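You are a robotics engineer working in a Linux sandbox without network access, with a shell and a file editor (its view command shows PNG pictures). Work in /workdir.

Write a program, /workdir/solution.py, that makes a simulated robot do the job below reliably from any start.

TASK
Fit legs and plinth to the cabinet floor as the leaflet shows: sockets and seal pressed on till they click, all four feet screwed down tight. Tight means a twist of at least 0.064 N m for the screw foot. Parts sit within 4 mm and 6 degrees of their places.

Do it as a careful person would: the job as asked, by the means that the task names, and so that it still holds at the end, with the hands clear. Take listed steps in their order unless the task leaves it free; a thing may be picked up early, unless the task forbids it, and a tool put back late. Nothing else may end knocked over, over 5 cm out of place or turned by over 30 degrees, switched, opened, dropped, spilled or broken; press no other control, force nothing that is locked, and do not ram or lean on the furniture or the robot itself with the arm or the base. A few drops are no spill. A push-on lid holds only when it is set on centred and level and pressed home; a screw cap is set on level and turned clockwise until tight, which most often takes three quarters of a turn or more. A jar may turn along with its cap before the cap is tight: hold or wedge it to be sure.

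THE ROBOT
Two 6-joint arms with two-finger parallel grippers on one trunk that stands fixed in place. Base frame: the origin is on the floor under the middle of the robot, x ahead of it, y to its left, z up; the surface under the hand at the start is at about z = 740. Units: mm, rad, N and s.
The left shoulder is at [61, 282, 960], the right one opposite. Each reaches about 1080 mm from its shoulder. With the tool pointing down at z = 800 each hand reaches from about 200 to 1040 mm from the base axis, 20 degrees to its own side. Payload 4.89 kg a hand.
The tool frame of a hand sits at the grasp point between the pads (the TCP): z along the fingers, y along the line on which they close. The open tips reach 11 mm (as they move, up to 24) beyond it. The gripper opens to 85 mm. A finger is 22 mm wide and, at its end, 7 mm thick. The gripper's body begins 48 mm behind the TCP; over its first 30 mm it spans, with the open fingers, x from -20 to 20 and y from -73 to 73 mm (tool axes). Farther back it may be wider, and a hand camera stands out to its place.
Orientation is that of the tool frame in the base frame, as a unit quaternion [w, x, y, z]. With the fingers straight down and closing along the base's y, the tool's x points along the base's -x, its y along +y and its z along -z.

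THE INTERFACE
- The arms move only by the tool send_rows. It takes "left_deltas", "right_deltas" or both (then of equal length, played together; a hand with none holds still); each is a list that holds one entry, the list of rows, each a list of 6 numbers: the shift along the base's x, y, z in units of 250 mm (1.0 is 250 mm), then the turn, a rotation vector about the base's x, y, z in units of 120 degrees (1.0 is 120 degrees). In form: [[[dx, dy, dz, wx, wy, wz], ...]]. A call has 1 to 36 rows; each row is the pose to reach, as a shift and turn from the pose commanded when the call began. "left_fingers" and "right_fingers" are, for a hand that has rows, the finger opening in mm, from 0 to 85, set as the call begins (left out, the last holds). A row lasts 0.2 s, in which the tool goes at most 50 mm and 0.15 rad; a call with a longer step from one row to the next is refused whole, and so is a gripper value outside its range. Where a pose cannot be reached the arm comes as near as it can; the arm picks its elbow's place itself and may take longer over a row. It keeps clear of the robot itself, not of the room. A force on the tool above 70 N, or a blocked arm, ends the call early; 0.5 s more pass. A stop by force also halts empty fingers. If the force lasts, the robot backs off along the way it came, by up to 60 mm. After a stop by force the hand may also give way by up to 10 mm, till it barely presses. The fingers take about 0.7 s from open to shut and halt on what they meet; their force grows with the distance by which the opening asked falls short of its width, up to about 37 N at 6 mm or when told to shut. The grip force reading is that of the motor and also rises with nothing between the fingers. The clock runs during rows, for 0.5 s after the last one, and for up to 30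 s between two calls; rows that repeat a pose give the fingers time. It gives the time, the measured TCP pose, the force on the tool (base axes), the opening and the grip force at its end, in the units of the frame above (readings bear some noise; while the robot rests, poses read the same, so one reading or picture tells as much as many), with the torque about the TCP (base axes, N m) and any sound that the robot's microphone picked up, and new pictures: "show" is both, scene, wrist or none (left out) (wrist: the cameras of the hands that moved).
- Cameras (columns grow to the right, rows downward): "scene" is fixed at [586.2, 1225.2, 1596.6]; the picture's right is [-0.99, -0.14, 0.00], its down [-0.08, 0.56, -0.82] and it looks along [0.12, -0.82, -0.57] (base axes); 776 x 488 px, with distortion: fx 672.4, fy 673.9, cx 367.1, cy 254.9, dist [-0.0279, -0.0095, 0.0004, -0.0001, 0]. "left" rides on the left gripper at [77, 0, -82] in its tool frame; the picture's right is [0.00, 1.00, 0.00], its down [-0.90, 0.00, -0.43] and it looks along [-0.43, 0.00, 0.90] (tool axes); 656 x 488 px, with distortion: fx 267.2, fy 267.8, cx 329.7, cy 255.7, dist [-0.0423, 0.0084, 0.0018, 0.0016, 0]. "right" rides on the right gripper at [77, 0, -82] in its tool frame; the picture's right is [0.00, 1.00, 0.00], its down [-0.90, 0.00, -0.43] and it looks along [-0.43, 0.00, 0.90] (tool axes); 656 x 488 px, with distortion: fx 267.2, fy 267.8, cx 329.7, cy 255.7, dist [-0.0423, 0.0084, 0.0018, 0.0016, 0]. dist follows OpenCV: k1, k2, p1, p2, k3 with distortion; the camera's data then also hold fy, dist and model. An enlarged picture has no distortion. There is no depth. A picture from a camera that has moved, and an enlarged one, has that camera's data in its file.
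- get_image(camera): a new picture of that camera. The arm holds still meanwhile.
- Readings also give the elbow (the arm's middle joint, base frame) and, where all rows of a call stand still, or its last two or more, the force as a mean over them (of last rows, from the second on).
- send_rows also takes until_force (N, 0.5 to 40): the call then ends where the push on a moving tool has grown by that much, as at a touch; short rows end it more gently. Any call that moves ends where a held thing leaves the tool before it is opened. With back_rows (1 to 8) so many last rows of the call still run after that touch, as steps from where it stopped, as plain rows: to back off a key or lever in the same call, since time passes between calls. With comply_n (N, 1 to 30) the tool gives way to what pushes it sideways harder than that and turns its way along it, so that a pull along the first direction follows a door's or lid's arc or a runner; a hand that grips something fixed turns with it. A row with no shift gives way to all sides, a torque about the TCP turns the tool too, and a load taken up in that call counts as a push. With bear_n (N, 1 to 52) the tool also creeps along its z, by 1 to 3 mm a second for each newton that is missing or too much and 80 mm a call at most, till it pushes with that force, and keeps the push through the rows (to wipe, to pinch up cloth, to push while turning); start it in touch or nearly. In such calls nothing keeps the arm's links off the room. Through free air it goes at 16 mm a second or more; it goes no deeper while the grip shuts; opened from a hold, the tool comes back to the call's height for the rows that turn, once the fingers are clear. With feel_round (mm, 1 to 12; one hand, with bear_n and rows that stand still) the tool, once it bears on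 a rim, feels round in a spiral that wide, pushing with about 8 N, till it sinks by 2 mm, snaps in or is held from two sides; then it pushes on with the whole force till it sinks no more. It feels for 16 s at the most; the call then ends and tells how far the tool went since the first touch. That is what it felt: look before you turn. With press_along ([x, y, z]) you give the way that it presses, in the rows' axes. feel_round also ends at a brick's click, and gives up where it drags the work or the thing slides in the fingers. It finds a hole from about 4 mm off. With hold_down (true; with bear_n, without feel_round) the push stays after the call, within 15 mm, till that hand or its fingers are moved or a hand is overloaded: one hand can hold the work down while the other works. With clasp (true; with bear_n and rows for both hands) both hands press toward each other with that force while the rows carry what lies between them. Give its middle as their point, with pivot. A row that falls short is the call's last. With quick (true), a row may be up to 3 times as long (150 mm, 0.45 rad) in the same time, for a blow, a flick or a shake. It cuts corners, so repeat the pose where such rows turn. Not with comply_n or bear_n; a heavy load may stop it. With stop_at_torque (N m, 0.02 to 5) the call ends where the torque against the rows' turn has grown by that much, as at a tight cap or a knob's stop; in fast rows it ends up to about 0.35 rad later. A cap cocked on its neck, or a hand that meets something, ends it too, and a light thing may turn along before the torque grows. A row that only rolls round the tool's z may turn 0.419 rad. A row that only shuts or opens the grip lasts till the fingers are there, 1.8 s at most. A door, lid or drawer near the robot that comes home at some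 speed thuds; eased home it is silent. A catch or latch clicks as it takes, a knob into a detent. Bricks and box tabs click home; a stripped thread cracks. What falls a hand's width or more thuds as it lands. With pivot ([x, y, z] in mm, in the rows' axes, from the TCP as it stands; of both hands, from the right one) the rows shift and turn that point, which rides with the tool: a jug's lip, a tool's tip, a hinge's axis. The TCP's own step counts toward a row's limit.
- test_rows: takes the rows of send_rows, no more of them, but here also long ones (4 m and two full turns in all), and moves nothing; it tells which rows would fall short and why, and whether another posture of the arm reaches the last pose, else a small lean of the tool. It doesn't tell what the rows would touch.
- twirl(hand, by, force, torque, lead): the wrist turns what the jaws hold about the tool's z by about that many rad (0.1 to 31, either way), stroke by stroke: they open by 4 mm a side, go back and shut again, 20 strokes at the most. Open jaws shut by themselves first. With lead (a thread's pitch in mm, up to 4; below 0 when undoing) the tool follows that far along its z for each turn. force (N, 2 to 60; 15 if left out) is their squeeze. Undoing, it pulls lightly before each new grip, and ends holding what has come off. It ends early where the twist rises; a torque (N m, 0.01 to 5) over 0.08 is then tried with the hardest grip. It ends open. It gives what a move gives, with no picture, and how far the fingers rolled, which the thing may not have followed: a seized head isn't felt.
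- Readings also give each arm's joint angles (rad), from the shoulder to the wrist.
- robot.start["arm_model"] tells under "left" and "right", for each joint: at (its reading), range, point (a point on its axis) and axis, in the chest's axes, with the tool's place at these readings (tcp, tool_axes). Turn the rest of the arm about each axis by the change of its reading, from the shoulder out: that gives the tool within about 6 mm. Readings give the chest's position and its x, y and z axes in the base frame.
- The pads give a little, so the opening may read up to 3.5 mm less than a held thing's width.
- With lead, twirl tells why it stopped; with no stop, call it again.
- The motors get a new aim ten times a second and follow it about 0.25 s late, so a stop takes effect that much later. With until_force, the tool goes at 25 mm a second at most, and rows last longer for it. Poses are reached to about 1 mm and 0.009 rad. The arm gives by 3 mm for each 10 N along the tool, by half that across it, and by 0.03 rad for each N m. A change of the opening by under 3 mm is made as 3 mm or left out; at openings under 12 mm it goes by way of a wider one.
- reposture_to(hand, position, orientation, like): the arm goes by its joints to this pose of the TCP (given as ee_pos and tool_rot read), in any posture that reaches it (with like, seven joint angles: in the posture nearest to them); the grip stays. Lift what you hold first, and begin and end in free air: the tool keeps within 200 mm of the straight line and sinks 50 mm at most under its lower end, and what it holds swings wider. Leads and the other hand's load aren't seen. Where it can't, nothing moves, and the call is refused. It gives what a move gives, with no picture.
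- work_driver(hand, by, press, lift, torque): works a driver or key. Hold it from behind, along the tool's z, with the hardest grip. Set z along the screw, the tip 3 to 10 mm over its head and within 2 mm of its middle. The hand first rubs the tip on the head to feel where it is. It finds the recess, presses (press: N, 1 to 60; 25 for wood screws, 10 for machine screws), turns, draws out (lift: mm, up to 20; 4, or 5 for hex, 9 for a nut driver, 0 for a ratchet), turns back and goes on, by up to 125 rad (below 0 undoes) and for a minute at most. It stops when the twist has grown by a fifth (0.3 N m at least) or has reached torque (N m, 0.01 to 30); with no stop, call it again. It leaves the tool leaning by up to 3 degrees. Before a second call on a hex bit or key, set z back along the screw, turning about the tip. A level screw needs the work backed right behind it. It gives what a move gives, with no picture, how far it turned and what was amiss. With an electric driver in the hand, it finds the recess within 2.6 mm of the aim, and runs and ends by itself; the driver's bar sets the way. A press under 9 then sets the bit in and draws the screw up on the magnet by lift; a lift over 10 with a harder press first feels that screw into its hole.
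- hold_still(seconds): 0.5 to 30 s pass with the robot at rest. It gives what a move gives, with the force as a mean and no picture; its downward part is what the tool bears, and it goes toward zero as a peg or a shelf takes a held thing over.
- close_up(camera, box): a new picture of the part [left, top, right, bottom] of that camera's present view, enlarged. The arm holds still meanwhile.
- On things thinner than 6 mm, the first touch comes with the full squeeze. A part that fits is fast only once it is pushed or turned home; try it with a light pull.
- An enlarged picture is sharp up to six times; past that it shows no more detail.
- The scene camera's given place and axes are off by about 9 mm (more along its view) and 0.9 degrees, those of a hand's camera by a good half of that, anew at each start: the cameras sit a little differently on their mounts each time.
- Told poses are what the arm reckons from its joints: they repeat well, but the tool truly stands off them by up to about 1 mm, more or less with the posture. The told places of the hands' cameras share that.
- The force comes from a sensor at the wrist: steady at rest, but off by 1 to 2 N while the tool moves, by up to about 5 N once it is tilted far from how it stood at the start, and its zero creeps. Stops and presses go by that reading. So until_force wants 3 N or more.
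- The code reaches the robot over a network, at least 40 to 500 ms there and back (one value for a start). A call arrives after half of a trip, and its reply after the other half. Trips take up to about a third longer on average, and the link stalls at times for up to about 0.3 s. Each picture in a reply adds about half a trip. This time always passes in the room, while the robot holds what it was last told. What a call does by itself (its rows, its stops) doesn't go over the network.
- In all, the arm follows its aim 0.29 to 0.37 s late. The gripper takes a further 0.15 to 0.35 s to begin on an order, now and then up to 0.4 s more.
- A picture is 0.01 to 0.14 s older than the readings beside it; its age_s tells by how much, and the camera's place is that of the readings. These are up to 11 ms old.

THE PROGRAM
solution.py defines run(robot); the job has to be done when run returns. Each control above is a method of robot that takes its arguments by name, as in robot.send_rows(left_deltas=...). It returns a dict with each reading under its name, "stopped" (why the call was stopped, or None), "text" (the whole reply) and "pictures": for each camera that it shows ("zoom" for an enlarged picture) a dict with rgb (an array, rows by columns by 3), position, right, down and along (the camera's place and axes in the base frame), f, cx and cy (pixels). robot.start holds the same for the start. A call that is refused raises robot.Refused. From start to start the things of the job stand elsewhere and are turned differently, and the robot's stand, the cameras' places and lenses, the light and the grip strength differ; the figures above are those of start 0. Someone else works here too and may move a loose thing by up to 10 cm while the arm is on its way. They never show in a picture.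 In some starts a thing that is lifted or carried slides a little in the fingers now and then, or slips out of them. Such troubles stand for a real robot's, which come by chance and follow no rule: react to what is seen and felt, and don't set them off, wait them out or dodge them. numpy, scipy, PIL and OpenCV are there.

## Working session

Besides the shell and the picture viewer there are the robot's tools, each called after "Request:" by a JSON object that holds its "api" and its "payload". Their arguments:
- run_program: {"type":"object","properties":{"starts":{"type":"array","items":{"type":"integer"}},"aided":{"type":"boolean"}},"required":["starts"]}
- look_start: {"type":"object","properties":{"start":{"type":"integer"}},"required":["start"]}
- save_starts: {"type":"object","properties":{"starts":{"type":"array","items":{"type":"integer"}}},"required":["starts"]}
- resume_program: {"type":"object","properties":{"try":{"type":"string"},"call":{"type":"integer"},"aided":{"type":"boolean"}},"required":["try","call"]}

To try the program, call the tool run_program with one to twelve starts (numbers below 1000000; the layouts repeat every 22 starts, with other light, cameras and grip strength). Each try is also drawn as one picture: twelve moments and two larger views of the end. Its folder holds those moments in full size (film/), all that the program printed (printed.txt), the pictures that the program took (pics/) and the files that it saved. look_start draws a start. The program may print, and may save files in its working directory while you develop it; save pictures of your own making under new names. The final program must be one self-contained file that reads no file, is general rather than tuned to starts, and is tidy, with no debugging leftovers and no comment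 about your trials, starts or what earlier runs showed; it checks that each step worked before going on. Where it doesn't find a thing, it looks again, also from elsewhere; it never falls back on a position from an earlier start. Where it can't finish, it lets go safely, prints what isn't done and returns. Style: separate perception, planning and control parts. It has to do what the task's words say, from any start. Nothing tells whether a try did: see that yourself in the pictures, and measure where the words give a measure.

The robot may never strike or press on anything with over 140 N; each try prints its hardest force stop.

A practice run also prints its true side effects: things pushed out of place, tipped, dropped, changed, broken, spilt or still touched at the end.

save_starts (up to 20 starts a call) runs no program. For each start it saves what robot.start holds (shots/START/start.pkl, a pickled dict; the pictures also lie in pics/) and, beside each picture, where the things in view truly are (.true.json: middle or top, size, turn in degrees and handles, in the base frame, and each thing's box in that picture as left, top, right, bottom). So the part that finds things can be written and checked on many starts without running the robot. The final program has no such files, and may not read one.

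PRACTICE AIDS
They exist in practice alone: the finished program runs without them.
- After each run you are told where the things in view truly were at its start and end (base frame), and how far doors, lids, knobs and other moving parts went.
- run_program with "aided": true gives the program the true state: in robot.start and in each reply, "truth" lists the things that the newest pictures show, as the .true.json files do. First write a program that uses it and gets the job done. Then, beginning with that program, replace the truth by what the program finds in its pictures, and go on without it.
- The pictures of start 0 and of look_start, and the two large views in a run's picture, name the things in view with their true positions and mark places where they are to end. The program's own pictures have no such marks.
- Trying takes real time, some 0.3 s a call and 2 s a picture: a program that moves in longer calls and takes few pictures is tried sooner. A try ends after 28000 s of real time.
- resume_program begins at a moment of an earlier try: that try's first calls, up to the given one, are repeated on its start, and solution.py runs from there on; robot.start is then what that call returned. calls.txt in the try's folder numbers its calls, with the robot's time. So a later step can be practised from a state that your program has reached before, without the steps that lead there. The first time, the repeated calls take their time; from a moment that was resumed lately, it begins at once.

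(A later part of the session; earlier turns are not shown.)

```bash
cd /workdir; cat src/d_control.py
```

```text
# ======================================================================================
# Control
# ======================================================================================

class Trouble(Exception):
    """A step did not work out as planned."""


class Arm:
    """One arm with its gripper and its camera."""

    def __init__(self, robot, side):
        self.robot, self.side = robot, side
        self.kinematics = Kinematics(robot.start, side)
        self.note(robot.start)
        self.sample = View(robot.start["pictures"][side])
        self.mount = inv(self.pose) @ self.sample.told
        self.correction = np.eye(4)
        self.load = Load(WIDE_OPEN)
        self.width = None
        self.sounds = []

    def note(self, reply):
        """Take over the readings of a reply."""
        side, self.reply = self.side, reply
        self.pose = shift(*reply[side + "_ee_pos"])
        self.pose[:3, :3] = Rotation.from_quat(np.roll(reply[side + "_tool_rot"], -1)).as_matrix()
        self.joints = np.array(reply[side + "_joint angles"])[Kinematics.FREE]
        self.gap = reply[side + "_finger_gap"]
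        self.force = np.array(reply.get(side + "_mean force", reply[side + "_force"]))

    def solids(self):
        _, corners = self.kinematics.chain(self.joints)
        return (hand_solids(round(self.gap)).moved(self.pose)
                + joined(rod_between(a, b, 65).grown(10) for a, b in zip(corners, corners[1:])))

    def sight(self, tool):
        """A view that only tells where things would show with the tool in this pose."""
        self.sample.pose = tool @ self.mount @ self.correction
        return self.sample

    def view(self, picture):
        hand = (finger_solids(round(self.gap)) + PALM).moved(self.pose)
        return View(picture, self.correction, hand)

    def look(self):
        return self.view(self.robot.get_image(camera=self.side)["pictures"][self.side])

    def zoom(self, points):
        """An enlarged picture that frames these points."""
        size = self.sample.size
        pixels = self.sight(self.pose).project(points)[0].clip(0, size)
        half = np.clip(((np.ptp(pixels, axis=0) + 30) / size).max(), 1 / 5, 0.98) * size / 2
        middle = np.clip((pixels.min(0) + pixels.max(0)) / 2, half, size - half)
        frame = [int(value) for value in (*(middle - half), *(middle + half))]
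        return self.view(self.robot.close_up(camera=self.side, box=frame)["pictures"]["zoom"])

    def call(self, name, **arguments):
        """Give the robot an order; tell whether it was carried out to its end."""
        try:
            self.note(getattr(self.robot, name)(**arguments))
        except self.robot.Refused as refusal:
            raise Trouble(f"the robot refused: {refusal}") from None
        text = self.reply["text"]
        self.sounds += [line for line in text.splitlines() if line.startswith("heard")]
        if self.reply["stopped"] or "out of reach" in text or "heard" in text:  # DEV
            log("    !", [l[:130] for l in text.splitlines() if any(k in l for k in ("stopped", "reach", "heard", "felt", "roll", "stroke", "feel"))])  # DEV
        CLOCK[0] = self.reply["clock"]  # DEV
        if self.width and self.gap < self.width - 7:
            self.width = None
            raise Trouble(f"the {self.side} hand has lost what it held")
        return not self.reply["stopped"] and "out of reach" not in text

    def play(self, poses, fingers=None, **options):
        """Send the tool through poses, one to a row; tell whether it got to the last."""
        if fingers is not None:
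            options[self.side + "_fingers"] = float(fingers)
        while poses:
            lead = self.line(poses[0], 48, 0.145)[:-1]
            batch = list(itertools.takewhile(
                lambda pose: norm(turn_between(self.pose, pose)) < 2.8, (lead + poses)[:36]))
            poses = (lead + poses)[len(batch):]
            rows = [np.r_[(pose[:3, 3] - self.pose[:3, 3]) / 250,
                          turn_between(self.pose, pose) / np.radians(120)].tolist()
                    for pose in batch]
            if not self.call("send_rows", **{self.side + "_deltas": [rows]}, **options):
                return False
        return True

    def line(self, goal, step, angle=0.06):
        rows = max(norm(goal[:3, 3] - self.pose[:3, 3]) / step,
                   norm(turn_between(self.pose, goal)) / angle, 1e-6)
        return [blend(self.pose, goal, share) for share in spaced(0, 1, 1 / rows)[1:]]

    def pass_through(self, poses, **options):
        """Go through poses that should be free; if the arm is held up, it backs off a little."""
        passed = [self.pose] + poses
        if (self.play(poses + poses[-1:], **options)
                and norm(poses[-1][:3, 3] - self.pose[:3, 3]) < 5):
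            return
        gaps = [norm(pose[:3, 3] - self.pose[:3, 3]) for pose in passed]
        behind = [k for k in range(np.argmin(gaps)) if gaps[k] > 6]
        if behind:
            self.play(self.line(passed[behind[-1]], 10), until_force=15)
        raise Trouble(f"the {self.side} arm was stopped on its way")

    def follow(self, path, wary=False):
        """Follow a planned path; where it is tight, the arm goes slowly and stops at a touch."""
        tight = ndimage.maximum_filter1d([wary or gap < 12 for _, gap in path], 3)
        for slow, stretch in itertools.groupby(zip(tight, path), key=lambda row: row[0]):
            self.pass_through([pose for _, (pose, _) in stretch],
                              **({"until_force": 10} if slow else {}))

    def move(self, goal):
        """Go straight to a pose nearby, and make up for what the arm falls short."""
        self.pass_through(self.line(goal, 10, 0.04), until_force=10)
        if norm(goal[:3, 3] - self.pose[:3, 3]) > 0.2 or norm(turn_between(self.pose, goal)) > 2e-3:
            self.play([goal] * 2)

    def way_to(self, goal, obstacles, berth=0.5):
        return plan_path(self.kinematics, self.joints, goal, self.load, obstacles, berth)

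    def travel(self, goal, obstacles, wary=False):
        path = self.way_to(goal, obstacles)
        if path is None:
            raise Trouble(f"there is no free way for the {self.side} arm")
        self.follow(path, wary)

    def grope(self, goal, force, step=5.0):
        """Go slowly to a pose, but stop at a touch; tell whether the way was free."""
        return self.play(self.line(goal, step), until_force=force)

    def grip(self, width):
        """Shut the fingers; tell whether they hold something of that width."""
        self.play([self.pose], fingers=0)
        self.width = width if abs(self.gap + 1 - width) < 4 else None
        return self.width is not None

    def open(self, opening):
        self.width, self.load = None, Load(opening)
        if abs(self.gap - opening) > 1.5:
            self.play([self.pose], fingers=opening)

    def weigh(self):
        """The steady reading of the force sensor."""
        self.play([self.pose] * 2)
        return self.force

    def press(self, force, poses=None, **options):
        """Bear straight down, standing still or going through poses."""
        self.play(poses or [self.pose] * 12, bear_n=float(force), press_along=[0, 0, -1], **options)

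    def unload(self, zero):
        """Let the arm spring back, till the tool bears no more than it did in free air."""
        for _ in range(6):
            strain = (self.weigh() - zero)[2]
            if strain < 3:
                break
            self.play([shift(z=0.33 * (strain - 1)) @ self.pose] * 2)

    def heard(self, *words):
        return any(word in sound for sound in self.sounds for word in words)
```

```bash
cd /workdir; cat src/e_job.py
```

```text
# ======================================================================================
# The job
# ======================================================================================

# Views of the floor that calibrate a camera: bearing (toward the other arm), slant, distance.
CALIBRATION_VIEWS = [(-30, 25, 330), (0, 45, 400), (0, 10, 300), (50, 30, 340), (100, 30, 340)]
# Views of an arm's own side of the kit: a point in the floor's frame, then as above.
SURVEY_VIEWS = [((30, 320), 90, 35, 400), ((30, 320), 45, 35, 400), ((30, 320), 0, 40, 420),
                ((-60, 320), 0, 5, 340), ((150, 200), 0, 28, 340), ((150, 420), 0, 22, 340),
                ((30, 320), -60, 35, 400)]
# Views around the place where a thing was lost.
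SEARCH_VIEWS = [(-70, 35, 360), (-25, 40, 380), (0, 8, 330), (30, 40, 380), (80, 35, 360)]
# Views of a clip's pin, past the foot above it.
PIN_VIEWS = [(70, 35, 240), (-70, 35, 240), (50, 45, 280), (-50, 45, 280)]

SNAPS = ("snap", "click")
FOOT_PITCH = 3.0    # mm for each turn
FOOT_TORQUE = 0.25  # N m; well over what counts as tight, as the wrist's sensor is not exact


class Surveyor:
    """Moves the cameras about, and keeps the scene true to what they show."""

    def __init__(self, robot):
        self.robot = robot
        self.arms = [Arm(robot, side) for side in ("left", "right")]
        self.scene = None
        self.doubts = []    # places near which things have got lost
        self.stale = False  # whether the whole scene is in doubt
        self.rounds = itertools.cycle((0, 17, -17))

    def other(self, arm):
        return self.arms[1 - self.arms.index(arm)]

    def obstacles(self, arm, but=None):
        return self.scene.obstacles(but) + self.other(arm).solids()

    def fly(self, arm, goal):
        """Take an empty hand to a pose, if it can be done high over all that may have moved."""
        path = arm.way_to(goal, self.obstacles(arm) + self.scene.headroom())
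        if path:
            arm.follow(path)
        else:
            arm.travel(goal, self.obstacles(arm))

    def park(self, arm):
        place = shift(420, 580 * arm.kinematics.sign, 1020) @ FINGERS_DOWN
        if norm(arm.pose[:3, 3] - place[:3, 3]) > 20:
            self.fly(arm, place)

    def take_turn(self, arm):
        self.park(self.other(arm))

    def look_at(self, arm, target, bearing, slant, distance):
        """Pictures of a point from the given side, or from as near to that as the arm gets."""
        way = target - arm.kinematics.base
        wanted = np.array([-arm.kinematics.sign * bearing, slant, distance])
        easy = np.array([np.degrees(np.arctan2(way[1], way[0])), 55, 450])
        for share in (0, 0.15, 0.3, 0.5, 0.75):
            tool = vantage(arm.mount, target, *(wanted + share * (easy - wanted)))
            path = arm.way_to(tool, self.obstacles(arm) + self.scene.headroom(), 18)
            if path:
                arm.follow(path)
                arm.open(WIDE_OPEN)
                return [arm.look()]
        return []

    def locate_floor(self):
        """The floor's rough pose, from the first pictures or from more with the hands turned."""
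        pictures = self.robot.start["pictures"]
        views = [arm.view(pictures[arm.side]) for arm in self.arms]
        for bearing in (30, 60, 0, None):
            floor = find_floor(views, 740 - BENCH_Z)
            if floor is not None:
                return floor
            for arm in self.arms if bearing is not None else ():
                aside = turn("z", -arm.kinematics.sign * bearing) @ turn("y", -15) @ FINGERS_DOWN
                arm.travel(shift(*arm.pose[:3, 3] + 20 * UP) @ aside, self.other(arm).solids())
                views.append(arm.look())
        raise Trouble("the cabinet floor is not in sight")

    def calibrate(self, arm):
        """Find how the arm's camera sits, and the floor with it; returns the pictures taken."""
        floor, views = self.scene.floor, []
        for spin_by in (0, 20, -20):
            for bearing, slant, distance in CALIBRATION_VIEWS:
                views += self.look_at(arm, floor.centre, bearing + spin_by, slant, distance)
            result = calibrate(views, floor.pose)
            if result:
                arm.correction, floor.pose = result
                log("calibrated", arm.side, len(views), arm.correction[:3, 3].round(2), floor.pose[:3, 3].round(2))  # DEV
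                for view in views:
                    view.correct(arm.correction)
                return views
        raise Trouble("the holes of the cabinet floor cannot be made out")

    def survey(self):
        """Look over the whole kit with both hands, each time from somewhat other sides."""
        views, spin_by = [], next(self.rounds)
        first = self.scene is None
        if first:
            self.scene = Scene(self.locate_floor())
        for arm in self.arms[::-1]:
            self.take_turn(arm)
            if first:
                views += self.calibrate(arm)
            for (x, y), bearing, *sight in SURVEY_VIEWS:
                target = apply(self.scene.floor.pose, np.array([[x, y * arm.kinematics.sign, 0]]))
                views += self.look_at(arm, target[0], bearing + spin_by, *sight)
        self.scene.follow_floor(views)
        self.scene.discover(views)
        self.stale = False

    def search(self, place):
        """Look all round a place where a thing has got lost."""
        arm = min(self.arms, key=lambda arm: norm(place - arm.kinematics.base))
        self.take_turn(arm)
        place = np.r_[place[:2], self.scene.floor.pose[2, 3]]
        self.scene.discover([view for sight in SEARCH_VIEWS
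                             for view in self.look_at(arm, place, *sight)])

    def lose(self, thing):
        if thing in self.scene.things:
            self.scene.forget(thing)
            self.doubts.append(thing.centre)

    def find_lost(self, shape):
        """Look for what has got lost, and make sure that a loose part of this shape is known."""
        doubted = bool(self.doubts)
        while self.doubts:
            place = self.doubts.pop()
            if self.scene.missing() and not self.stale:
                log("  search", place.round(), [s.name for s in self.scene.missing()])  # DEV
                self.search(place)
        if self.stale or doubted and self.scene.missing() or not self.scene.loose(shape):
            log("  survey", [s.name for s in self.scene.missing()])  # DEV
            self.survey()
        if not self.scene.loose(shape):
            raise Trouble(f"no {shape.name} is to be found")

    def watch(self, arm):
        """Make sure that the loose things in sight are still where they were."""
        gone = self.scene.gone([thing for thing in self.scene.loose() if not thing.fast],
                               [arm.look()])
        for thing in gone:
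            self.lose(thing)
        if gone:
            raise Trouble(f"a {gone[0].shape.name} has moved")

    def inspect(self, arm, thing, slack, guesses=()):
        """Measure a thing anew from close by."""
        views = [arm.zoom(thing.skin)]
        fit = self.scene.refit(thing, views, slack, guesses)
        log(f"  inspect q {fit.quality:.2f}/{fit.samples}", diff(thing.shape, thing.pose, fit.pose))  # DEV
        snap("look", views[0], thing.shape, fit.pose)  # DEV
        if fit.quality < 0.33:
            self.lose(thing)
            raise Trouble(f"the {thing.shape.name} is not where it was thought to be")
        thing.pose = fit.pose

    def check_grasp(self, transfer):
        """See how a thing truly sits in the hand; returns how far it has slid in the fingers."""
        arm, thing, shape = transfer.arm, transfer.thing, transfer.thing.shape
        thing.pose = arm.pose @ inv(transfer.grasp)
        pads = (arm.pose @ (0, 0, finger_reach(transfer.width) - 10, 1))[:3]
        drops = range(0, 40 if shape in (TUBE, BOARD) else 20, 8)
        slack = (1, 1, 1, 0.03, 0.03, 0.3 if shape.round else 0.03)

        def slide(pose):
            return norm(apply(pose @ inv(thing.pose), pads[None]) - pads)

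        guesses = [shift(z=-drop) @ thing.pose for drop in drops[1:]]
        guesses += [thing.pose @ turn("z", roll) for roll in (-30, -15, 15, 30) if shape is TUBE]
        views = [arm.zoom(thing.skin)]
        fit = self.scene.refit(thing, views, slack, guesses)
        if fit.quality < 0.62 or slide(fit.pose) > 8:
            guesses = [nudge(thing.pose, np.r_[-drop * UP, swing * arm.pose[:3, 1]], pads)
                       for drop in drops for swing in np.radians(range(-28, 29, 7))]
            log(f"  first q {fit.quality:.2f}/{fit.samples}", diff(thing.shape, thing.pose, fit.pose, arm.pose))  # DEV
            fit = self.scene.refit(thing, [arm.look()], (3, 0.1), guesses + [fit.pose])
            log(f"  slid? q {fit.quality:.2f}/{fit.samples}", diff(thing.shape, thing.pose, fit.pose, arm.pose))  # DEV
            views = [arm.zoom(apply(fit.pose, shape.skin))]
            fit = self.scene.refit(thing, views, slack, [fit.pose])
        log(f"  in hand q {fit.quality:.2f}/{fit.samples}", diff(thing.shape, thing.pose, fit.pose, arm.pose))  # DEV
        snap("hand", views[0], thing.shape, fit.pose)  # DEV
        if fit.quality < 0.33:
            return np.inf if fit.samples > 50 else 0.0
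        slid = slide(fit.pose)
        thing.pose, transfer.grasp = fit.pose, inv(fit.pose) @ arm.pose
        arm.load = Load(transfer.width, shape, transfer.grasp)
        return slid

    def measure_host(self, arm, host, marks):
        """Where the marks of a host truly are, if they can be made out."""
        views = [arm.zoom(host.skin if host.shape in (CLIP, BOARD) else marks)]
        slack = np.r_[2, 2, 0.7, np.array([0.5, 0.5, 2]) / host.shape.radius]
        fit = self.scene.refit(host, views, slack)
        log(f"  host q {fit.quality:.2f}/{fit.samples}", diff(host.shape, host.pose, fit.pose))  # DEV
        snap("host", views[0], host.shape, fit.pose)  # DEV
        if fit.quality > 0.35 and fit.samples > 10:
            return apply(fit.pose @ inv(host.pose), marks)
        if fit.quality < 0.2 and fit.samples > 15:
            self.stale = True
            raise Trouble(f"the {host.shape.name} is not where it was thought to be")
        return None

    def locate_pins(self, transfer):
        """Where the board belongs; as it would hide the clips, they are measured beforehand."""
        arm, end = transfer.arm, transfer.end
        self.take_turn(arm)
        hosts, moved = self.scene.marks(BOARD, end.seat), []
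        for clip, marks in hosts:
            sights = (self.measure_host(arm, clip, marks) for sight in PIN_VIEWS
                      if self.look_at(arm, marks.mean(0), *sight))
            moved.append(next((points for points in sights if points is not None), marks))
        return follow_marks(end.pose, [marks for _, marks in hosts], moved)

    def locate_seat(self, transfer):
        """Carry a part near its seat, and find where it is to be let go."""
        arm, thing, end = transfer.arm, transfer.thing, transfer.end
        host, marks = self.scene.marks(thing.shape, end.seat)[0]
        obstacles, visited = self.obstacles(arm, thing), []
        for tool in itertools.islice(plan_lookouts(arm, transfer, marks, obstacles), 40):
            fresh = all(norm(tool[:3, 3] - place) > 35 for place in visited)
            path = fresh and len(visited) < 3 and arm.way_to(tool, obstacles)
            if path:
                arm.follow(path)
                visited.append(tool[:3, 3])
                if self.check_grasp(transfer) == np.inf:
                    raise Trouble(f"the {thing.shape.name} has swung round in the fingers")
                if transfer.aim is not None:
                    return transfer.aim
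                moved = self.measure_host(arm, host, marks)
                if moved is not None:
                    return follow_marks(end.pose, [marks], [moved])
        if not visited:
            raise Trouble(f"there is no free way to the seat of the {thing.shape.name}")
        return end.pose


class Fitter(Surveyor):
    """Fits the parts with both arms, one at a time."""

    def __init__(self, robot):
        super().__init__(robot)
        self.carried = None  # the transfer whose thing is in a hand

    def reach(self, arm, tool, opening):
        """Bring an empty hand over a pose, look that nothing has moved, and come down to it."""
        self.take_turn(arm)
        over = above(arm.kinematics, tool, Load(max(opening, arm.gap)), self.scene.headroom())
        self.fly(arm, over)
        arm.open(opening)
        self.watch(arm)
        if norm(over[:3, 3] - tool[:3, 3]) > 1:
            arm.travel(tool, self.obstacles(arm), wary=True)

    def back_out(self, arm, opening, by=APPROACH):
        arm.open(opening)
        arm.grope(arm.pose @ shift(z=-by), 8)

    def pick(self, transfer):
        arm, thing = transfer.arm, transfer.thing
        self.reach(arm, thing.pose @ transfer.grasp @ shift(z=-APPROACH), transfer.openings[0])
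        self.inspect(arm, thing, (0.7, 0.015))
        tool = thing.pose @ transfer.grasp
        arm.move(tool @ shift(z=-APPROACH))
        arm.grope(tool, 6)
        log("  at grasp", (arm.pose[:3, 3] - tool[:3, 3]).round(1))  # DEV
        if norm(arm.pose[:3, 3] - tool[:3, 3]) > 3 or not arm.grip(transfer.width):
            log("  gap", arm.gap)  # DEV
            self.lose(thing)
            self.back_out(arm, transfer.openings[0])
            raise Trouble(f"the hand did not get hold of the {thing.shape.name}")
        self.carried, transfer.grasp, thing.jammed = transfer, inv(thing.pose) @ arm.pose, False
        arm.load = Load(transfer.width, thing.shape, transfer.grasp)
        lifted = arm.grope(shift(z=transfer.lift) @ arm.pose, 14)
        log("  lifted", arm.gap, arm.force)  # DEV
        if not lifted or self.check_grasp(transfer) > 9:
            self.abandon(transfer)
            raise Trouble(f"the {thing.shape.name} did not come up with the hand")

    def let_go(self, transfer, rests=()):
        """Open the hand, draw it back and see where the thing has come to rest."""
        arm, thing = transfer.arm, transfer.thing
        thing.pose = rests[0] if rests else arm.pose @ inv(transfer.grasp)
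        self.carried = None
        self.back_out(arm, transfer.openings[1])
        if not thing.fast:
            self.inspect(arm, thing, (2, 0.05), rests[1:])

    def abandon(self, transfer):
        """Lower what may be left in a hand till it touches, let go, and have it searched for."""
        arm, thing, self.carried = transfer.arm, transfer.thing, None
        with contextlib.suppress(Trouble):
            if arm.width:
                arm.grope(shift(z=-250) @ arm.pose, 4)
        thing.pose = arm.pose @ inv(transfer.grasp)
        self.lose(thing)
        self.back_out(arm, transfer.width + 10)

    def set_down(self, transfer):
        arm, over = transfer.arm, shift(z=LIFT) @ transfer.end.pose
        arm.travel(over @ transfer.grasp, self.obstacles(arm, transfer.thing))
        self.check_grasp(transfer)
        arm.move(over @ transfer.grasp)
        if arm.grope(shift(z=6 - LIFT) @ arm.pose, 5):
            arm.grope(shift(z=-14) @ arm.pose, 3, 1.5)
        self.let_go(transfer)

    def push_in(self, transfer, goal):
        """Lower a held part to the goal, feeling for the way; tell whether it has gone in."""
        arm, thing = transfer.arm, transfer.thing
        joint, tool = JOINTS[thing.shape], goal @ transfer.grasp

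        def height():
            return arm.pose[2, 3] - tool[2, 3]

        def wiggle():
            angles = np.radians(joint.wiggle) * np.sin(np.linspace(0, 4 * np.pi, 25))
            arm.press(8, [nudge(arm.pose, np.r_[0, 0, 0, angle * UP], goal[:3, 3])
                          for angle in angles])

        def feel():
            arm.press(min(joint.push, 15), feel_round=3)

        def press():
            for force in np.linspace(16, joint.push, 5):
                if not done():
                    arm.press(force, [arm.pose] * 6)
                    log(f"    {force:.0f} N h {height():.1f}", (arm.force - zero).round(1))  # DEV

        def done():
            thing.fast = joint.snaps and arm.heard(*SNAPS)
            return thing.fast or height() < (-3 if joint.snaps else 4)

        arm.move(shift(z=transfer.end.rise - 8) @ tool)
        zero = arm.weigh()
        arm.sounds.clear()
        arm.grope(shift(z=-2) @ tool, 4, 3.0)
        log(f"  touch h {height():.1f}", (arm.pose[:3, 3] - tool[:3, 3])[:2].round(1), (arm.force - zero).round(1))  # DEV
        for step in (press, feel, press, wiggle, press) if joint.snaps else (feel, wiggle, feel):
            if done():
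                break
            step()
            log(f"  {step.__name__} h {height():.1f}", (arm.pose[:3, 3] - tool[:3, 3])[:2].round(1), (arm.force - zero).round(1))  # DEV
            arm.unload(zero)
            log(f"  unloaded h {height():.1f}", (arm.pose[:3, 3] - tool[:3, 3])[:2].round(1), (arm.force - zero).round(1))  # DEV
        return done() or joint.snaps and height() < joint.entry - 3

    def insert(self, transfer):
        arm, thing, end = transfer.arm, transfer.thing, transfer.end
        joint = JOINTS[thing.shape]
        for _ in range(3):
            goal = self.locate_seat(transfer)
            stops = np.array([goal, shift(z=end.rise - 8) @ goal]) @ transfer.grasp
            if (arm.kinematics.solve(stops)[1].min() < -1
                    or Load(transfer.width).clearance(stops[0], self.obstacles(arm, thing)) < -2):
                raise Trouble(f"the {thing.shape.name} has slid too far in the fingers")
            arm.move(shift(z=end.rise) @ goal @ transfer.grasp)
            if self.push_in(transfer, goal):
                seat = shift(z=self.scene.seat(thing.shape, end.seat)[2, 3] - goal[2, 3]) @ goal
                rises = (0, 4, 8, 12) if joint.snaps else (0,) if thing.shape is CLIP else ()
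                return self.let_go(transfer, [shift(z=rise) @ seat for rise in rises])
            arm.grope(shift(z=stops[1, 2, 3] + 8 - arm.pose[2, 3]) @ arm.pose, 12)
        raise Trouble(f"the {thing.shape.name} does not go in")

    def come_from_above(self, thing, point, pad, opening):
        """Bring a hand close over a point of a thing; returns the arm and its pose at the point."""
        plan = plan_from_above(self.arms, apply(thing.pose, point[None])[0], pad, opening,
                               self.scene.obstacles(thing))
        if not plan:
            raise Trouble(f"no hand reaches the top of the {thing.shape.name}")
        arm, tool = plan
        log("  from above", arm.side, f"{180 - lean(tool):.0f}")  # DEV
        place = apply(thing.pose, point[None])[0]
        self.reach(arm, raised(arm.kinematics, tool, tool[2, 3] + 45), opening)
        self.inspect(arm, thing, (1.5, 0.015))
        tool = shift(*apply(thing.pose, point[None])[0] - place) @ tool
        arm.move(shift(z=20) @ tool)
        return arm, tool

    def press_home(self, thing, seat):
        """Press a part that has not snapped in yet, with the finger tips on its top."""
        opening = 26 if thing.shape is SOCKET else 0
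        top = thing.shape.skin[:, 2].max()
        for along in (0,) if thing.shape is SOCKET else (0, -100, 100, 0):
            arm, tool = self.come_from_above(
                thing, np.array([along, 0, top]),
                lambda slant: (9 * (slant > 2), 0, finger_reach(opening)), opening)
            zero = arm.weigh()
            arm.sounds.clear()
            arm.grope(shift(z=-10) @ tool, 4, 3.0)
            log(f"  tips touch {arm.pose[2, 3] - tool[2, 3]:.1f}", (arm.force - zero).round(1))  # DEV
            arm.press(52, [arm.pose] * 16)
            log(f"  tips press {arm.pose[2, 3] - tool[2, 3]:.1f}", (arm.force - zero).round(1))  # DEV
            arm.unload(zero)
            thing.fast = arm.heard(*SNAPS)
            self.back_out(arm, opening)
            if thing.fast:
                return
            self.inspect(arm, thing, (2, 0.03))
        thing.jammed = self.scene.rise_over_seat(thing, seat) > 2.5
        if thing.jammed:
            raise Trouble(f"the {thing.shape.name} does not snap in")

    def screw(self, foot, seat):
        """Turn a foot down its thread until it is tight."""
        arm, tool = self.come_from_above(foot, 29 * UP, lambda _: (0, 0, finger_reach(54) - 14), 72)
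        left = self.scene.rise_over_seat(foot, seat)
        arm.grope(tool, 6)
        tight, turns = False, 0.0
        arm.sounds.clear()
        for _ in range(8):
            arm.call("twirl", hand=arm.side, by=6.3, force=25, torque=FOOT_TORQUE, lead=FOOT_PITCH)
            rolled = abs(arm.reply.get("fingers rolled", 6.3))
            tight = "twist" in (arm.reply["stopped"] or "") and rolled < 0.5
            turns += rolled / (2 * np.pi)
            log("  twirl", f"{rolled:.2f}", (arm.pose[:3, 3] - tool[:3, 3]).round(1), arm.force, arm.reply["clock"], [k for k in arm.reply if "left" not in k and "right" not in k] if turns < 1.1 else "")  # DEV
            sunk = shift(z=-min(FOOT_PITCH * turns, left))
            arm.move(sunk @ tool)
            if tight:
                break
        foot.pose = sunk @ foot.pose
        arm.open(72)
        arm.grope(shift(z=20) @ arm.pose, 8)
        arm.move(raised(arm.kinematics, arm.pose, arm.pose[2, 3] + 25))
        self.inspect(arm, foot, (2, 0.03))
        if not tight or self.scene.rise_over_seat(foot, seat) > 3:
            raise Trouble("the screw foot does not come tight")
        foot.fast = True

    def on_seat(self, shape, seat):
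        """The loose part that sits on a seat, if there is one; it may not be fast yet."""
        joint = JOINTS[shape]
        most = joint.entry + 3 if joint.snaps else 14 if shape is FOOT else 5
        return next((thing for thing in self.scene.loose(shape) if thing.fast
                     or not thing.jammed and self.scene.rise_over_seat(thing, seat) < most), None)

    def advance(self, shape, seat):
        """Take the next step toward filling a seat."""
        self.find_lost(shape)
        if self.scene.vacant()[0] != (shape, seat):
            return
        thing = self.on_seat(shape, seat)
        if thing:
            if shape is FOOT:
                self.screw(thing, seat)
            elif JOINTS[shape].snaps and not thing.fast:
                self.press_home(thing, seat)
            log("  off seat", diff(shape, self.scene.seat(shape, seat), thing.pose))  # DEV
            thing.pose, thing.seat = self.scene.seat(shape, seat), seat
            return
        transfer = plan_transfer(self.arms, self.scene, shape, seat)
        if not transfer:
            for thing in self.scene.loose(shape):
                self.lose(thing)
            raise Trouble(f"no way is found to bring a {shape.name} to its place")
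        log(f"{shape.name} {seat} [{CLOCK[0]:.0f} s]: {transfer.arm.side} from", transfer.thing.centre.round(), f"tilt {180 - lean(transfer.grasp):.0f} cost {transfer.cost:.1f}", "rest" if transfer.end.seat is None else "")  # DEV
        if shape is BOARD and transfer.end.seat is not None:
            transfer.aim = self.locate_pins(transfer)
        self.pick(transfer)
        if transfer.end.seat is None:
            self.set_down(transfer)
        else:
            self.insert(transfer)

    def empty_hands(self):
        """After a mishap: set down what is still held, or note where it has slipped out."""
        transfer = self.carried
        for attempt in range(3):
            if not self.carried or not transfer.arm.width:
                break
            arm = transfer.arm
            with contextlib.suppress(Trouble):
                arm.grope(raised(arm.kinematics, arm.pose, arm.pose[2, 3] + 30), 10)
                self.check_grasp(transfer)
                obstacles = self.obstacles(arm, transfer.thing)
                rests = (rest for rest in plan_rests(self.scene, transfer)[attempt:]
                         if arm.way_to(shift(z=LIFT) @ rest.tools[0], obstacles))
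                for rest in itertools.islice(rests, 1):
                    transfer.end, transfer.openings = rest, (None, rest.crowding(0)[1])
                    self.set_down(transfer)
        if self.carried:
            self.abandon(transfer)

    def work(self):
        """Fill the seats in their order, and put up with a number of mishaps at each."""
        self.survey()
        self.stale = bool(self.scene.missing())
        steps = collections.Counter()
        while self.scene.vacant():
            shape, seat = self.scene.vacant()[0]
            steps[shape, seat] += 1
            if steps[shape, seat] > 14:
                raise Trouble(f"a {shape.name} could not be fitted")
            try:
                self.advance(shape, seat)
            except Trouble as trouble:
                print(f"{shape.name} {seat + 1}: {trouble}")
                log("TROUBLE", trouble, CLOCK[0])  # DEV
                steps[shape, seat] += 1
                self.empty_hands()

    def withdraw(self):
        for arm in self.arms if self.scene else ():
            try:
                self.park(arm)
            except Trouble as trouble:
                print("While withdrawing:", trouble)


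def run(robot):
    fitter = Fitter(robot)
    try:
        fitter.work()
    except Trouble as trouble:
        print("Stopped:", trouble)
    fitter.withdraw()
    if not fitter.scene:
        print("Not done: no part is fitted.")
    elif fitter.scene.vacant():
        print("Not done:", ", ".join(f"{shape.name} {seat + 1}"
                                     for shape, seat in fitter.scene.vacant()))
    else:
        print("All parts are fitted.")
```

```bash
cd /workdir; ls runs | tail -15; ls runs/018_start59; grep -n "plinth board 0" -A70 runs/018_start59/dev.txt | cut -c1-200
```

```text
016_start53
016_start54
016_start55
018_start56
018_start57
018_start58
018_start59
018_start60
018_start61
018_start62
018_start63
018_start64
018_start65
018_start66
018_start68
calls.txt
dev.txt
film
film.png
log.pkl
pics
printed.txt
s001_look_socket.jpg
s002_hand_socket.jpg
s003_hand_socket.jpg
s004_host_floor.jpg
s005_look_socket.jpg
s006_hand_socket.jpg
s007_hand_socket.jpg
s008_host_floor.jpg
s009_look_socket.jpg
s010_hand_socket.jpg
s011_hand_socket.jpg
s012_host_floor.jpg
s013_look_socket.jpg
s014_hand_socket.jpg
s015_hand_socket.jpg
s016_host_floor.jpg
s017_look_tube.jpg
s018_hand_tube.jpg
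s019_hand_tube.jpg
s020_host_socket.jpg
s021_look_tube.jpg
s022_look_tube.jpg
s023_hand_tube.jpg
s024_hand_tube.jpg
s025_host_socket.jpg
s026_look_tube.jpg
s027_look_tube.jpg
s028_hand_tube.jpg
s029_hand_tube.jpg
s030_host_socket.jpg
s031_look_tube.jpg
s032_look_tube.jpg
s033_hand_tube.jpg
s034_hand_tube.jpg
s035_look_tube.jpg
s036_look_tube.jpg
s037_hand_tube.jpg
s038_hand_tube.jpg
s039_host_socket.jpg
s040_look_tube.jpg
s041_look_clip.jpg
s042_hand_clip.jpg
s043_hand_clip.jpg
s044_host_tube.jpg
s045_look_clip.jpg
s046_look_clip.jpg
s047_hand_clip.jpg
s048_hand_clip.jpg
s049_host_tube.jpg
s050_look_clip.jpg
s051_look_foot.jpg
s052_hand_foot.jpg
s053_hand_foot.jpg
s054_host_tube.jpg
s055_look_foot.jpg
s056_look_foot.jpg
s057_look_foot.jpg
s058_look_foot.jpg
s059_hand_foot.jpg
s060_hand_foot.jpg
s061_host_tube.jpg
s062_look_foot.jpg
s063_look_foot.jpg
s064_look_foot.jpg
s065_look_foot.jpg
s066_hand_foot.jpg
s067_hand_foot.jpg
s068_host_tube.jpg
s069_look_foot.jpg
s070_look_foot.jpg
s071_look_foot.jpg
s072_look_foot.jpg
s073_hand_foot.jpg
s074_hand_foot.jpg
s075_host_tube.jpg
s076_look_foot.jpg
s077_look_foot.jpg
s078_look_foot.jpg
s079_host_clip.jpg
s080_host_clip.jpg
s081_look_board.jpg
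s082_hand_board.jpg
s083_hand_board.jpg
s084_look_board.jpg
s085_look_seal.jpg
s086_hand_seal.jpg
s087_hand_seal.jpg
s088_host_board.jpg
s089_look_seal.jpg
s090_look_seal.jpg
s091_look_seal.jpg
s092_look_seal.jpg
s093_look_seal.jpg
s094_look_seal.jpg
s095_look_seal.jpg
s096_look_seal.jpg
s097_look_seal.jpg
solution.py
232:plinth board 0 [1388 s]: right from [ 796. -435.  814.] tilt 20 cost 2.1 
233-  host q 0.82/147 d[-1.   2.8  0.7] r[-0.1 -0.   1.4]
234-  host q 0.84/151 d[0.3 2.  0.8] r[-0.2  0.1  0.8]
235-  inspect q 0.65/317 d[-0.5 -0.5  0.4] r[-0.6 -0.4  0.1]
236-  at grasp [-0.4 -0.  -0.3]
237-  lifted 16.0 [-0.2 -0.7 -3. ]
238-  in hand q 0.74/206 d[-0.8 -0.   0.2] r[ 0.5  0.3 -0.3]
239-  in hand q 0.69/202 d[-1.2  1.2 -0.6] r[-1.  -0.2  0.2]
240-    ! ["stopped in row 8 (right hand): the force on the tool changed by as much as was asked; the commanded pose now lies on the row's lin"]
241-  touch h 2.1 [0.3 0.5] [-0.3 -0.5  1.8]
242-  inspect q 0.70/273 d[-1.3  0.2 -0.7] r[ 0.1 -0.4  0. ]
243-  off seat d[-1.7  3.9  1.6] r[ 0.6 -0.  -0.3]
244-plinth seal 0 [1446 s]: right from [ 796. -386.  767.] tilt 30 cost 2.4 
245-  inspect q 0.90/147 d[ 0.1 -0.1  1.1] r[ 0.1  0.1 -0. ]
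246-  at grasp [-0.4 -0.   0.4]
247-  lifted 23.2 [ 0.  -0.6  0.4]
248-  in hand q 0.77/92 d[ 0.2 -0.6  0.3] r[-0.2 -0.3 -0.1]
249-  in hand q 0.88/88 d[ 0.2 -0.8  0.2] r[-0.3  0.4  0. ]
250-  host q 0.53/493 d[-1.4 -1.6  0.6] r[ 0.1  0.  -0.1]
251-    ! ["stopped in row 7 (right hand): the force on the tool changed by as much as was asked; the commanded pose now lies on the row's lin"]
252-  touch h 2.2 [ 0.3 -0.6] [0.1 0.5 1.3]
253-    16 N h 2.1 [ 0.1  1.6 11.6]
254-    24 N h 2.0 [-1.5  1.5 21.8]
255-    33 N h 1.9 [-2.8  1.  29.7]
256-    42 N h 1.7 [-3.7 -0.4 38.1]
257-    50 N h -11.6 [-3.  -0.9 38.5]
258-  press h -11.6 [ 0.3 -1.4] [-3.  -0.9 38.5]
259-  unloaded h -11.3 [ 0.5 -1. ] [ 0.1 -0.1  1.8]
260-  inspect q 0.94/148 d[ 0.2 -0.5  2.6] r[-0.3  0.3  0. ]
261-  from above right 9
262-  inspect q 0.84/243 d[ 0.1 -0.2 -0.7] r[ 0.2 -0.2 -0.2]
263-    ! ["stopped in row 10 (right hand): the force on the tool changed by as much as was asked; the commanded pose now lies on the row's li"]
264-  tips touch -0.3 [ 0.2 -0.1  0.8]
265-  tips press -1.3 [-1.5 -0.7 41.7]
266-  inspect q 0.85/243 d[-0.1 -0.  -0.3] r[ 0.  -0.2  0. ]
267-  from above left 6
268-  inspect q 0.86/250 d[-0.3 -1.8 -1.4] r[ 0.2 -0.1  0.3]
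269-    ! ["stopped in row 10 (left hand): the force on the tool changed by as much as was asked; the commanded pose now lies on the row's lin"]
270-  tips touch 0.8 [ 0.6 -0.3  1.1]
271-  tips press -0.2 [-0.8  0.2 42.6]
272-  inspect q 0.83/250 d[-0.1 -0.1 -0. ] r[-0.   0.1 -0. ]
273-  from above right 0
274-  inspect q 0.81/246 d[1.  0.9 1.4] r[ 0.2 -0.1 -0.1]
275-    ! ["stopped in row 10 (right hand): the force on the tool changed by as much as was asked; the commanded pose now lies on the row's li"]
276-  tips touch -0.3 [0.3 0.1 1.3]
277-  tips press -1.0 [-2.  -0.7 42.4]
278-  inspect q 0.81/252 d[-0.  -0.   0.3] r[-0.1  0.2 -0. ]
279-  from above right 9
280-  inspect q 0.85/243 d[ 0.   0.5 -0.2] r[ 0.  -0.2 -0. ]
281-    ! ["stopped in row 11 (right hand): the force on the tool changed by as much as was asked; the commanded pose now lies on the row's li"]
282-  tips touch -0.5 [-0.5  0.   0.5]
283-  tips press -1.1 [-2.2 -0.8 41.7]
284-  inspect q 0.86/243 d[0.  0.3 0. ] r[-0.1 -0.1 -0. ]
285-  off seat d[-0.6 -2.7  1.8] r[ 0.  -0.1 -0.1]
```

```bash
cd /workdir; cat dev/data.py dev/aids.py dev/rec.py dev/build.py dev/ed.py; cat /tmp/t12.py; cat dev/test_refind.py
```

```text
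import sys,pickle,glob,json,time,os
sys.path.insert(0,'/workdir/dev')
from lib import *
import lib
from sheet import sheet
np.set_printoptions(precision=2,suppress=True,linewidth=170)
class Refused(Exception): pass
@functools.lru_cache(None)
def files(run):
    log=pickle.load(open(run+'/log.pkl','rb')); out={}
    fs={k:sorted(glob.glob(f'{run}/pics/*_{k}.png'),key=lambda f:int(os.path.basename(f).split('_')[0])) for k in('left','right','scene','zoom')}
    for n,(_,_,r) in enumerate(log):
        for k in r.get('pictures',{}):
            out[n,k]=fs[k].pop(0) if fs[k] else None
    return out
def with_pixels(run,n,reply):
    r=dict(reply); r['pictures']={k:dict(v,rgb=cv2.imread(files(run)[n,k])[:,:,::-1].copy()) for k,v in reply.get('pictures',{}).items()}
    return r
class Replay:
    Refused=Refused
    def __init__(s,run,strict=True):
        s.run=run; s.log=pickle.load(open(run+'/log.pkl','rb')); s.n=0; s.start=with_pixels(run,0,s.log[0][2]); s.strict=strict
    def __getattr__(s,name):
        def call(**kw):
            s.n+=1
            if s.n>=len(s.log): raise SystemExit('end of log')
            nm,k,r=s.log[s.n]
            if nm!=name: raise SystemExit(f'diverged at {s.n}: {name} vs {nm}')
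            if 'refused' in r: raise Refused(r['refused'])
            return with_pixels(s.run,s.n,r)
        return call
def load(run,upto=10**9):
    """views of a survey run, calibrated"""
    R=Replay(run); arms={s:Arm(R,s) for s in('left','right')}; views=[]; truth={}
    for n,(name,kw,r) in enumerate(R.log[:upto]):
        if 'left_ee_pos' in r:
            for a in arms.values(): a.note(r)
        for t in r.get('truth',[]):
            if not any(u['name']==t['name'] and norm(np.subtract(u['centre'],t['centre']))<5 for u in truth.values()): truth[len(truth)]=t
        if name in('get_image','close_up') and kw['camera']!='scene':
            a=arms[kw['camera']]; p=with_pixels(run,n,r)['pictures']; v=a.view(next(iter(p.values()))); v.side=a.side; v.n=n; v.zoomed=name=='close_up'; v.tool=a.pose; v.gap=a.gap; views.append(v)
    start=[arms[s].sample for s in arms]
    fresh=[Arm(R,s) for s in arms]
    floor=find_floor([a.view(R.start['pictures'][a.side]) for a in fresh]+[View(R.start['pictures']['scene'])],770.)
    floors=[]
    for s in('right','left'):
        mine=[v for v in views if v.side==s]
        res=calibrate([v for v in mine if not v.zoomed][:9],floor)
        if res is None: print('no calibration',run,s); continue
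        arms[s].correction,floor=res; floors.append(floor)
        for v in mine: v.pose=v.told@res[0]
    return views,blend(floors[0],floors[-1],0.5),list(truth.values()),R
def tru(run):
    n=int(run.split('start')[-1])%22; seen={}
    for f in glob.glob(f'/workdir/shots/{n}/pics/*.true.json'):
        for t in json.load(open(f))['things']: seen[(t['name'],tuple(t['centre']))]=t
    return list(seen.values())
def draw(view,shape,pose,im,col=(0,255,0),s=1):
    e=shape.outline(apply(inv(pose),view.eye[None])[0]); P=apply(pose,e[:,:3])
    vis=~shape.solids.grown(-0.7).moved(pose).hide(P,view.eye)
    uv,d=view.project(P[vis])
    for u in uv[d>20]: cv2.circle(im,tuple(np.rint(((u+.5)*s-.5)*16).clip(-1e6,1e6).astype(int)),8,col,-1,cv2.LINE_AA,4)
def bgr(v,s=1,gamma=0.75):
    im=(255*(v.rgb[:,:,::-1]/255.)**gamma).astype(np.uint8)
    return cv2.resize(im,None,fx=s,fy=s,interpolation=cv2.INTER_CUBIC) if s!=1 else np.ascontiguousarray(im)
KIND={'leg socket':SOCKET,'leg tube':TUBE,'plinth clip':CLIP,'screw foot':FOOT,'plinth board':BOARD,'plinth seal':SEAL}
def truth_pose(t):
    sh=KIND[t['name']]
    if t['tilt']>0: return None
    yaw=t['yaw']+(90 if sh is CLIP else 0)+(180 if sh is BOARD else 0)
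    return shift(*t['centre'])@turn('z',yaw)@shift(*-sh.middle)
def crop(view,shape,pose,size=300,col=(0,255,0),extra=()):
    c,d=view.project(apply(pose,shape.middle[None])); r=shape.radius*view.f/d[0]*1.15; s=size/2/r
    M=np.array([[s,0,size/2-s*c[0,0]],[0,s,size/2-s*c[0,1]]])
    im=cv2.warpAffine(bgr(view),M,(size,size),flags=cv2.INTER_CUBIC)
    for sh,ps,cl in [(shape,pose,col)]+list(extra):
        if cl is None: continue
        e=sh.outline(apply(inv(ps),view.eye[None])[0]); P=apply(ps,e[:,:3])
        vis=~(sh.solids.grown(-0.7).moved(ps)+view.blockers).hide(P,view.eye)
        for u in view.project(P[vis])[0]@M[:,:2].T+M[:,2]: cv2.circle(im,tuple(np.rint(u*16).clip(-1e6,1e6).astype(int)),10,cl,-1,cv2.LINE_AA,4)
    return im
def toned(views,floor):
    out=[]
    for v in views:
        if v.zoomed: continue
        t=tray_colour(v,floor)
        if t is not None: v.tray=t; v.tones=tones_of(v); out.append(v)
    return out
CORR0={'left':np.array([-2.79,1.32,-0.46,8.57,-0.64,2.18]),'right':np.array([2.59,0.58,-2.65,8.2,-3.24,1.99])}
OFF0={'left':np.array([0.58,-0.52,-0.78]),'right':np.array([0.41,-0.94,-0.37])}
def view0(run,n,side):
    f=glob.glob(f'/workdir/runs/{run}_start0/pics/{n:03d}_*.png')[0]; d=json.load(open(f[:-4]+'.json')); d['rgb']=cv2.imread(f)[:,:,::-1].copy()
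    c=CORR0[side]; v=View(d,shift(*c[:3])@spin(c[3:]/1e3)); v.pose=shift(*-OFF0[side])@v.pose; return v


def diff(shape, a, b, axes=np.eye(4)):
    twin = min(shape.twins(), key=lambda t: norm(turn_between(a @ t, b)))
    r = axes[:3, :3].T
    return f"d{(r @ (shape.centre(b) - shape.centre(a))).round(1)} r{(r @ np.degrees(turn_between(a @ twin, b))).round(1)}"


_snaps = []


def snap(name, view, shape, pose):
    im = np.ascontiguousarray((255 * (view.rgb[:, :, ::-1] / 255.) ** 0.7).astype(np.uint8))
    points = apply(pose, shape.outline(apply(inv(pose), view.eye[None])[0])[:, :3])
    seen = ~(shape.solids.grown(-0.7).moved(pose) + view.blockers).hide(points, view.eye)
    uv, d = view.project(points[seen])
    for u in uv[d > 20]:
        cv2.circle(im, tuple(np.rint(u * 16).clip(-1e6, 1e6).astype(int)), 20, (0, 255, 0), -1, cv2.LINE_AA, 4)
    _snaps.append(name)
    cv2.imwrite(f"s{len(_snaps):03d}_{name}_{shape.name.split()[-1]}.jpg", im)


CLOCK = [0]


import pickle as _pickle, time as _time, traceback as _traceback

np.set_printoptions(precision=2, suppress=True, linewidth=200)
_devfile = open("dev.txt", "w")


def log(*a):
    print(*a, file=_devfile, flush=True)



class _Recorder:
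    """Dev only: logs every call and reply (without pixels) for offline replay."""

    def __init__(self, robot):
        self._robot, self.start, self.Refused = robot, robot.start, robot.Refused
        self.log = [("start", {}, self._strip(robot.start))]
        self.real = 0.0

    @staticmethod
    def _strip(reply):
        out = dict(reply)
        out["pictures"] = {k: {a: b for a, b in v.items() if a != "rgb"}
                           for k, v in reply.get("pictures", {}).items()}
        return out

    def __getattr__(self, name):
        def call(**kw):
            t = _time.time()
            try:
                reply = getattr(self._robot, name)(**kw)
            except self.Refused as e:
                self.log.append((name, kw, {"refused": str(e)}))
                raise
            self.real += _time.time() - t
            self.log.append((name, kw, self._strip(reply)))
            return reply
        return call


_plain_run = run


def run(robot):
    global REC
    REC = _Recorder(robot)
    t = _time.time()
    try:
        _plain_run(REC)
    except Exception:
        print(_traceback.format_exc()[-700:]); log(_traceback.format_exc())
    finally:
        clock = [r["clock"] for _, _, r in REC.log if "clock" in r][-1]
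        pics = sum(len(r.get("pictures", {})) for _, _, r in REC.log)
        print(f"[dev] real {_time.time() - t:.0f} s (robot {REC.real:.0f}, cpu {_time.process_time():.0f}), "
              f"sim {clock:.0f} s, calls {len(REC.log) - 1}, pictures {pics}")
        _pickle.dump(REC.log, open("log.pkl", "wb"))
"""python3 dev/build.py [job file] : dev build with recorder;  python3 dev/build.py final : clean build"""
import sys,glob
parts=sorted(glob.glob('/workdir/src/*.py'))
extra=sys.argv[1:]
s=''.join(open(p).read() for p in parts)
open('/workdir/dev/lib.py','w').write(s+open('/workdir/dev/aids.py').read()+"\n\nLOG=[True]\ndef log(*a):\n    if LOG[0]: print(*a)\n")
if extra==['final']:
    s=''.join(l for l in s.splitlines(True) if not l.rstrip().endswith('# DEV'))
else:
    s+=''.join(open(p).read() for p in ['/workdir/dev/aids.py']+extra)+open('/workdir/dev/rec.py').read()
open('/workdir/solution.py','w').write(s)
compile(s,'solution.py','exec'); print(len(s.splitlines()),'lines')
G='/workdir/src/a_geometry.py'; P='/workdir/src/b_perception.py'; C='/workdir/src/c_planning.py'; D='/workdir/src/d_control.py'; J='/workdir/src/e_job.py'
def sub(path, old, new, count=1):
    s=open(path).read(); assert s.count(old)>=1, (path, old[:60]); open(path,'w').write(s.replace(old,new,count))
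def between(path, a, b, new):
    s=open(path).read(); i=s.index(a); j=s.index(b,i) if b else len(s); open(path,'w').write(s[:i]+new+s[j:])
import sys; sys.path.insert(0,'/workdir/dev')
from data import *
lib.LOG[0]=False
import re
for run in sorted(glob.glob('runs/01[568]_start*')):
    if not os.path.exists(run+'/log.pkl'): continue
    L=pickle.load(open(run+'/log.pkl','rb')); pos={}; seal=board=None; out=[]
    for n,(nm,k,r) in enumerate(L):
        if 'left_ee_pos' in r:
            for s in('left','right'):
                p=shift(*r[s+'_ee_pos']); p[:3,:3]=Rotation.from_quat(np.roll(r[s+'_tool_rot'],-1)).as_matrix(); pos[s]=p
        for t in r.get('truth',[]):
            if t['name']=='plinth seal' and nm=='close_up': seal=(np.array(t['centre']),dict(pos),n)
            if t['name']=='plinth board' and nm=='close_up': board=np.array(t['centre'])
        if 'bear_n' in k and seal and seal[0][2]>885 and board is not None:
            s='left' if 'left_deltas' in k else 'right'
            c=apply(prev[s]@inv(seal[1][s]),seal[0][None])[0]
            snapped=any('snap' in L[m][2].get('text','') for m in range(n,min(n+6,len(L))))
            print(run[-11:],s,'seal-board y %.1f'%(c[1]-board[1]),'x %.1f'%(c[0]-board[0]-14),'snap' if snapped else 'NO',[l.strip() for l in open(run+'/dev.txt') if 'host q' in l][-1]); break
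        prev=dict(pos)
"""discover() on a later stretch of a run, with the parts before a given one believed fitted"""
import sys; sys.path.insert(0,'/workdir/dev')
from data import *
def later(run,a,b):
    lib.LOG[0]=False
    views,floor,truth,R=load(run,54); corr={v.side:inv(v.told)@v.pose for v in views}
    arms={s:Arm(R,s) for s in('left','right')}; out=[]
    for n,(name,kw,r) in enumerate(R.log[:b+1]):
        if 'left_ee_pos' in r:
            for x in arms.values(): x.note(r)
        if n>=a and name=='get_image':
            x=arms[kw['camera']]; x.correction=corr[x.side]; out.append(x.view(with_pixels(run,n,r)['pictures'][x.side]))
    return [v for v in views if not v.zoomed],out,floor,R
for arg in sys.argv[1:]:
    run,a,b,nfit=arg.split(':'); first,views,floor,R=later('runs/'+run,int(a),int(b))
    lib.LOG[0]=False; sc=Scene(floor); sc.discover(first)
    for sh,k in sc.vacant()[:int(nfit)]:
        t=sc.loose(sh)[0]; t.pose=sc.seat(sh,k); t.seat=k
    for t in sc.loose(): sc.things.remove(t)
    lib.LOG[0]=True; print('==',arg,len(views)); t0=time.time(); sc.discover(views); print(sc.floor.pose[:3,3].round(1),heading(sc.floor.pose).round(1),[s.name for s in sc.missing()],len(sc.fitted()),'%.0fs'%(time.time()-t0))
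    print('truth floor',[(t['centre'],t['yaw']) for _,_,r in R.log[int(a):int(b)] for t in r.get('truth',[]) if 'floor' in t['name']][:1])
```

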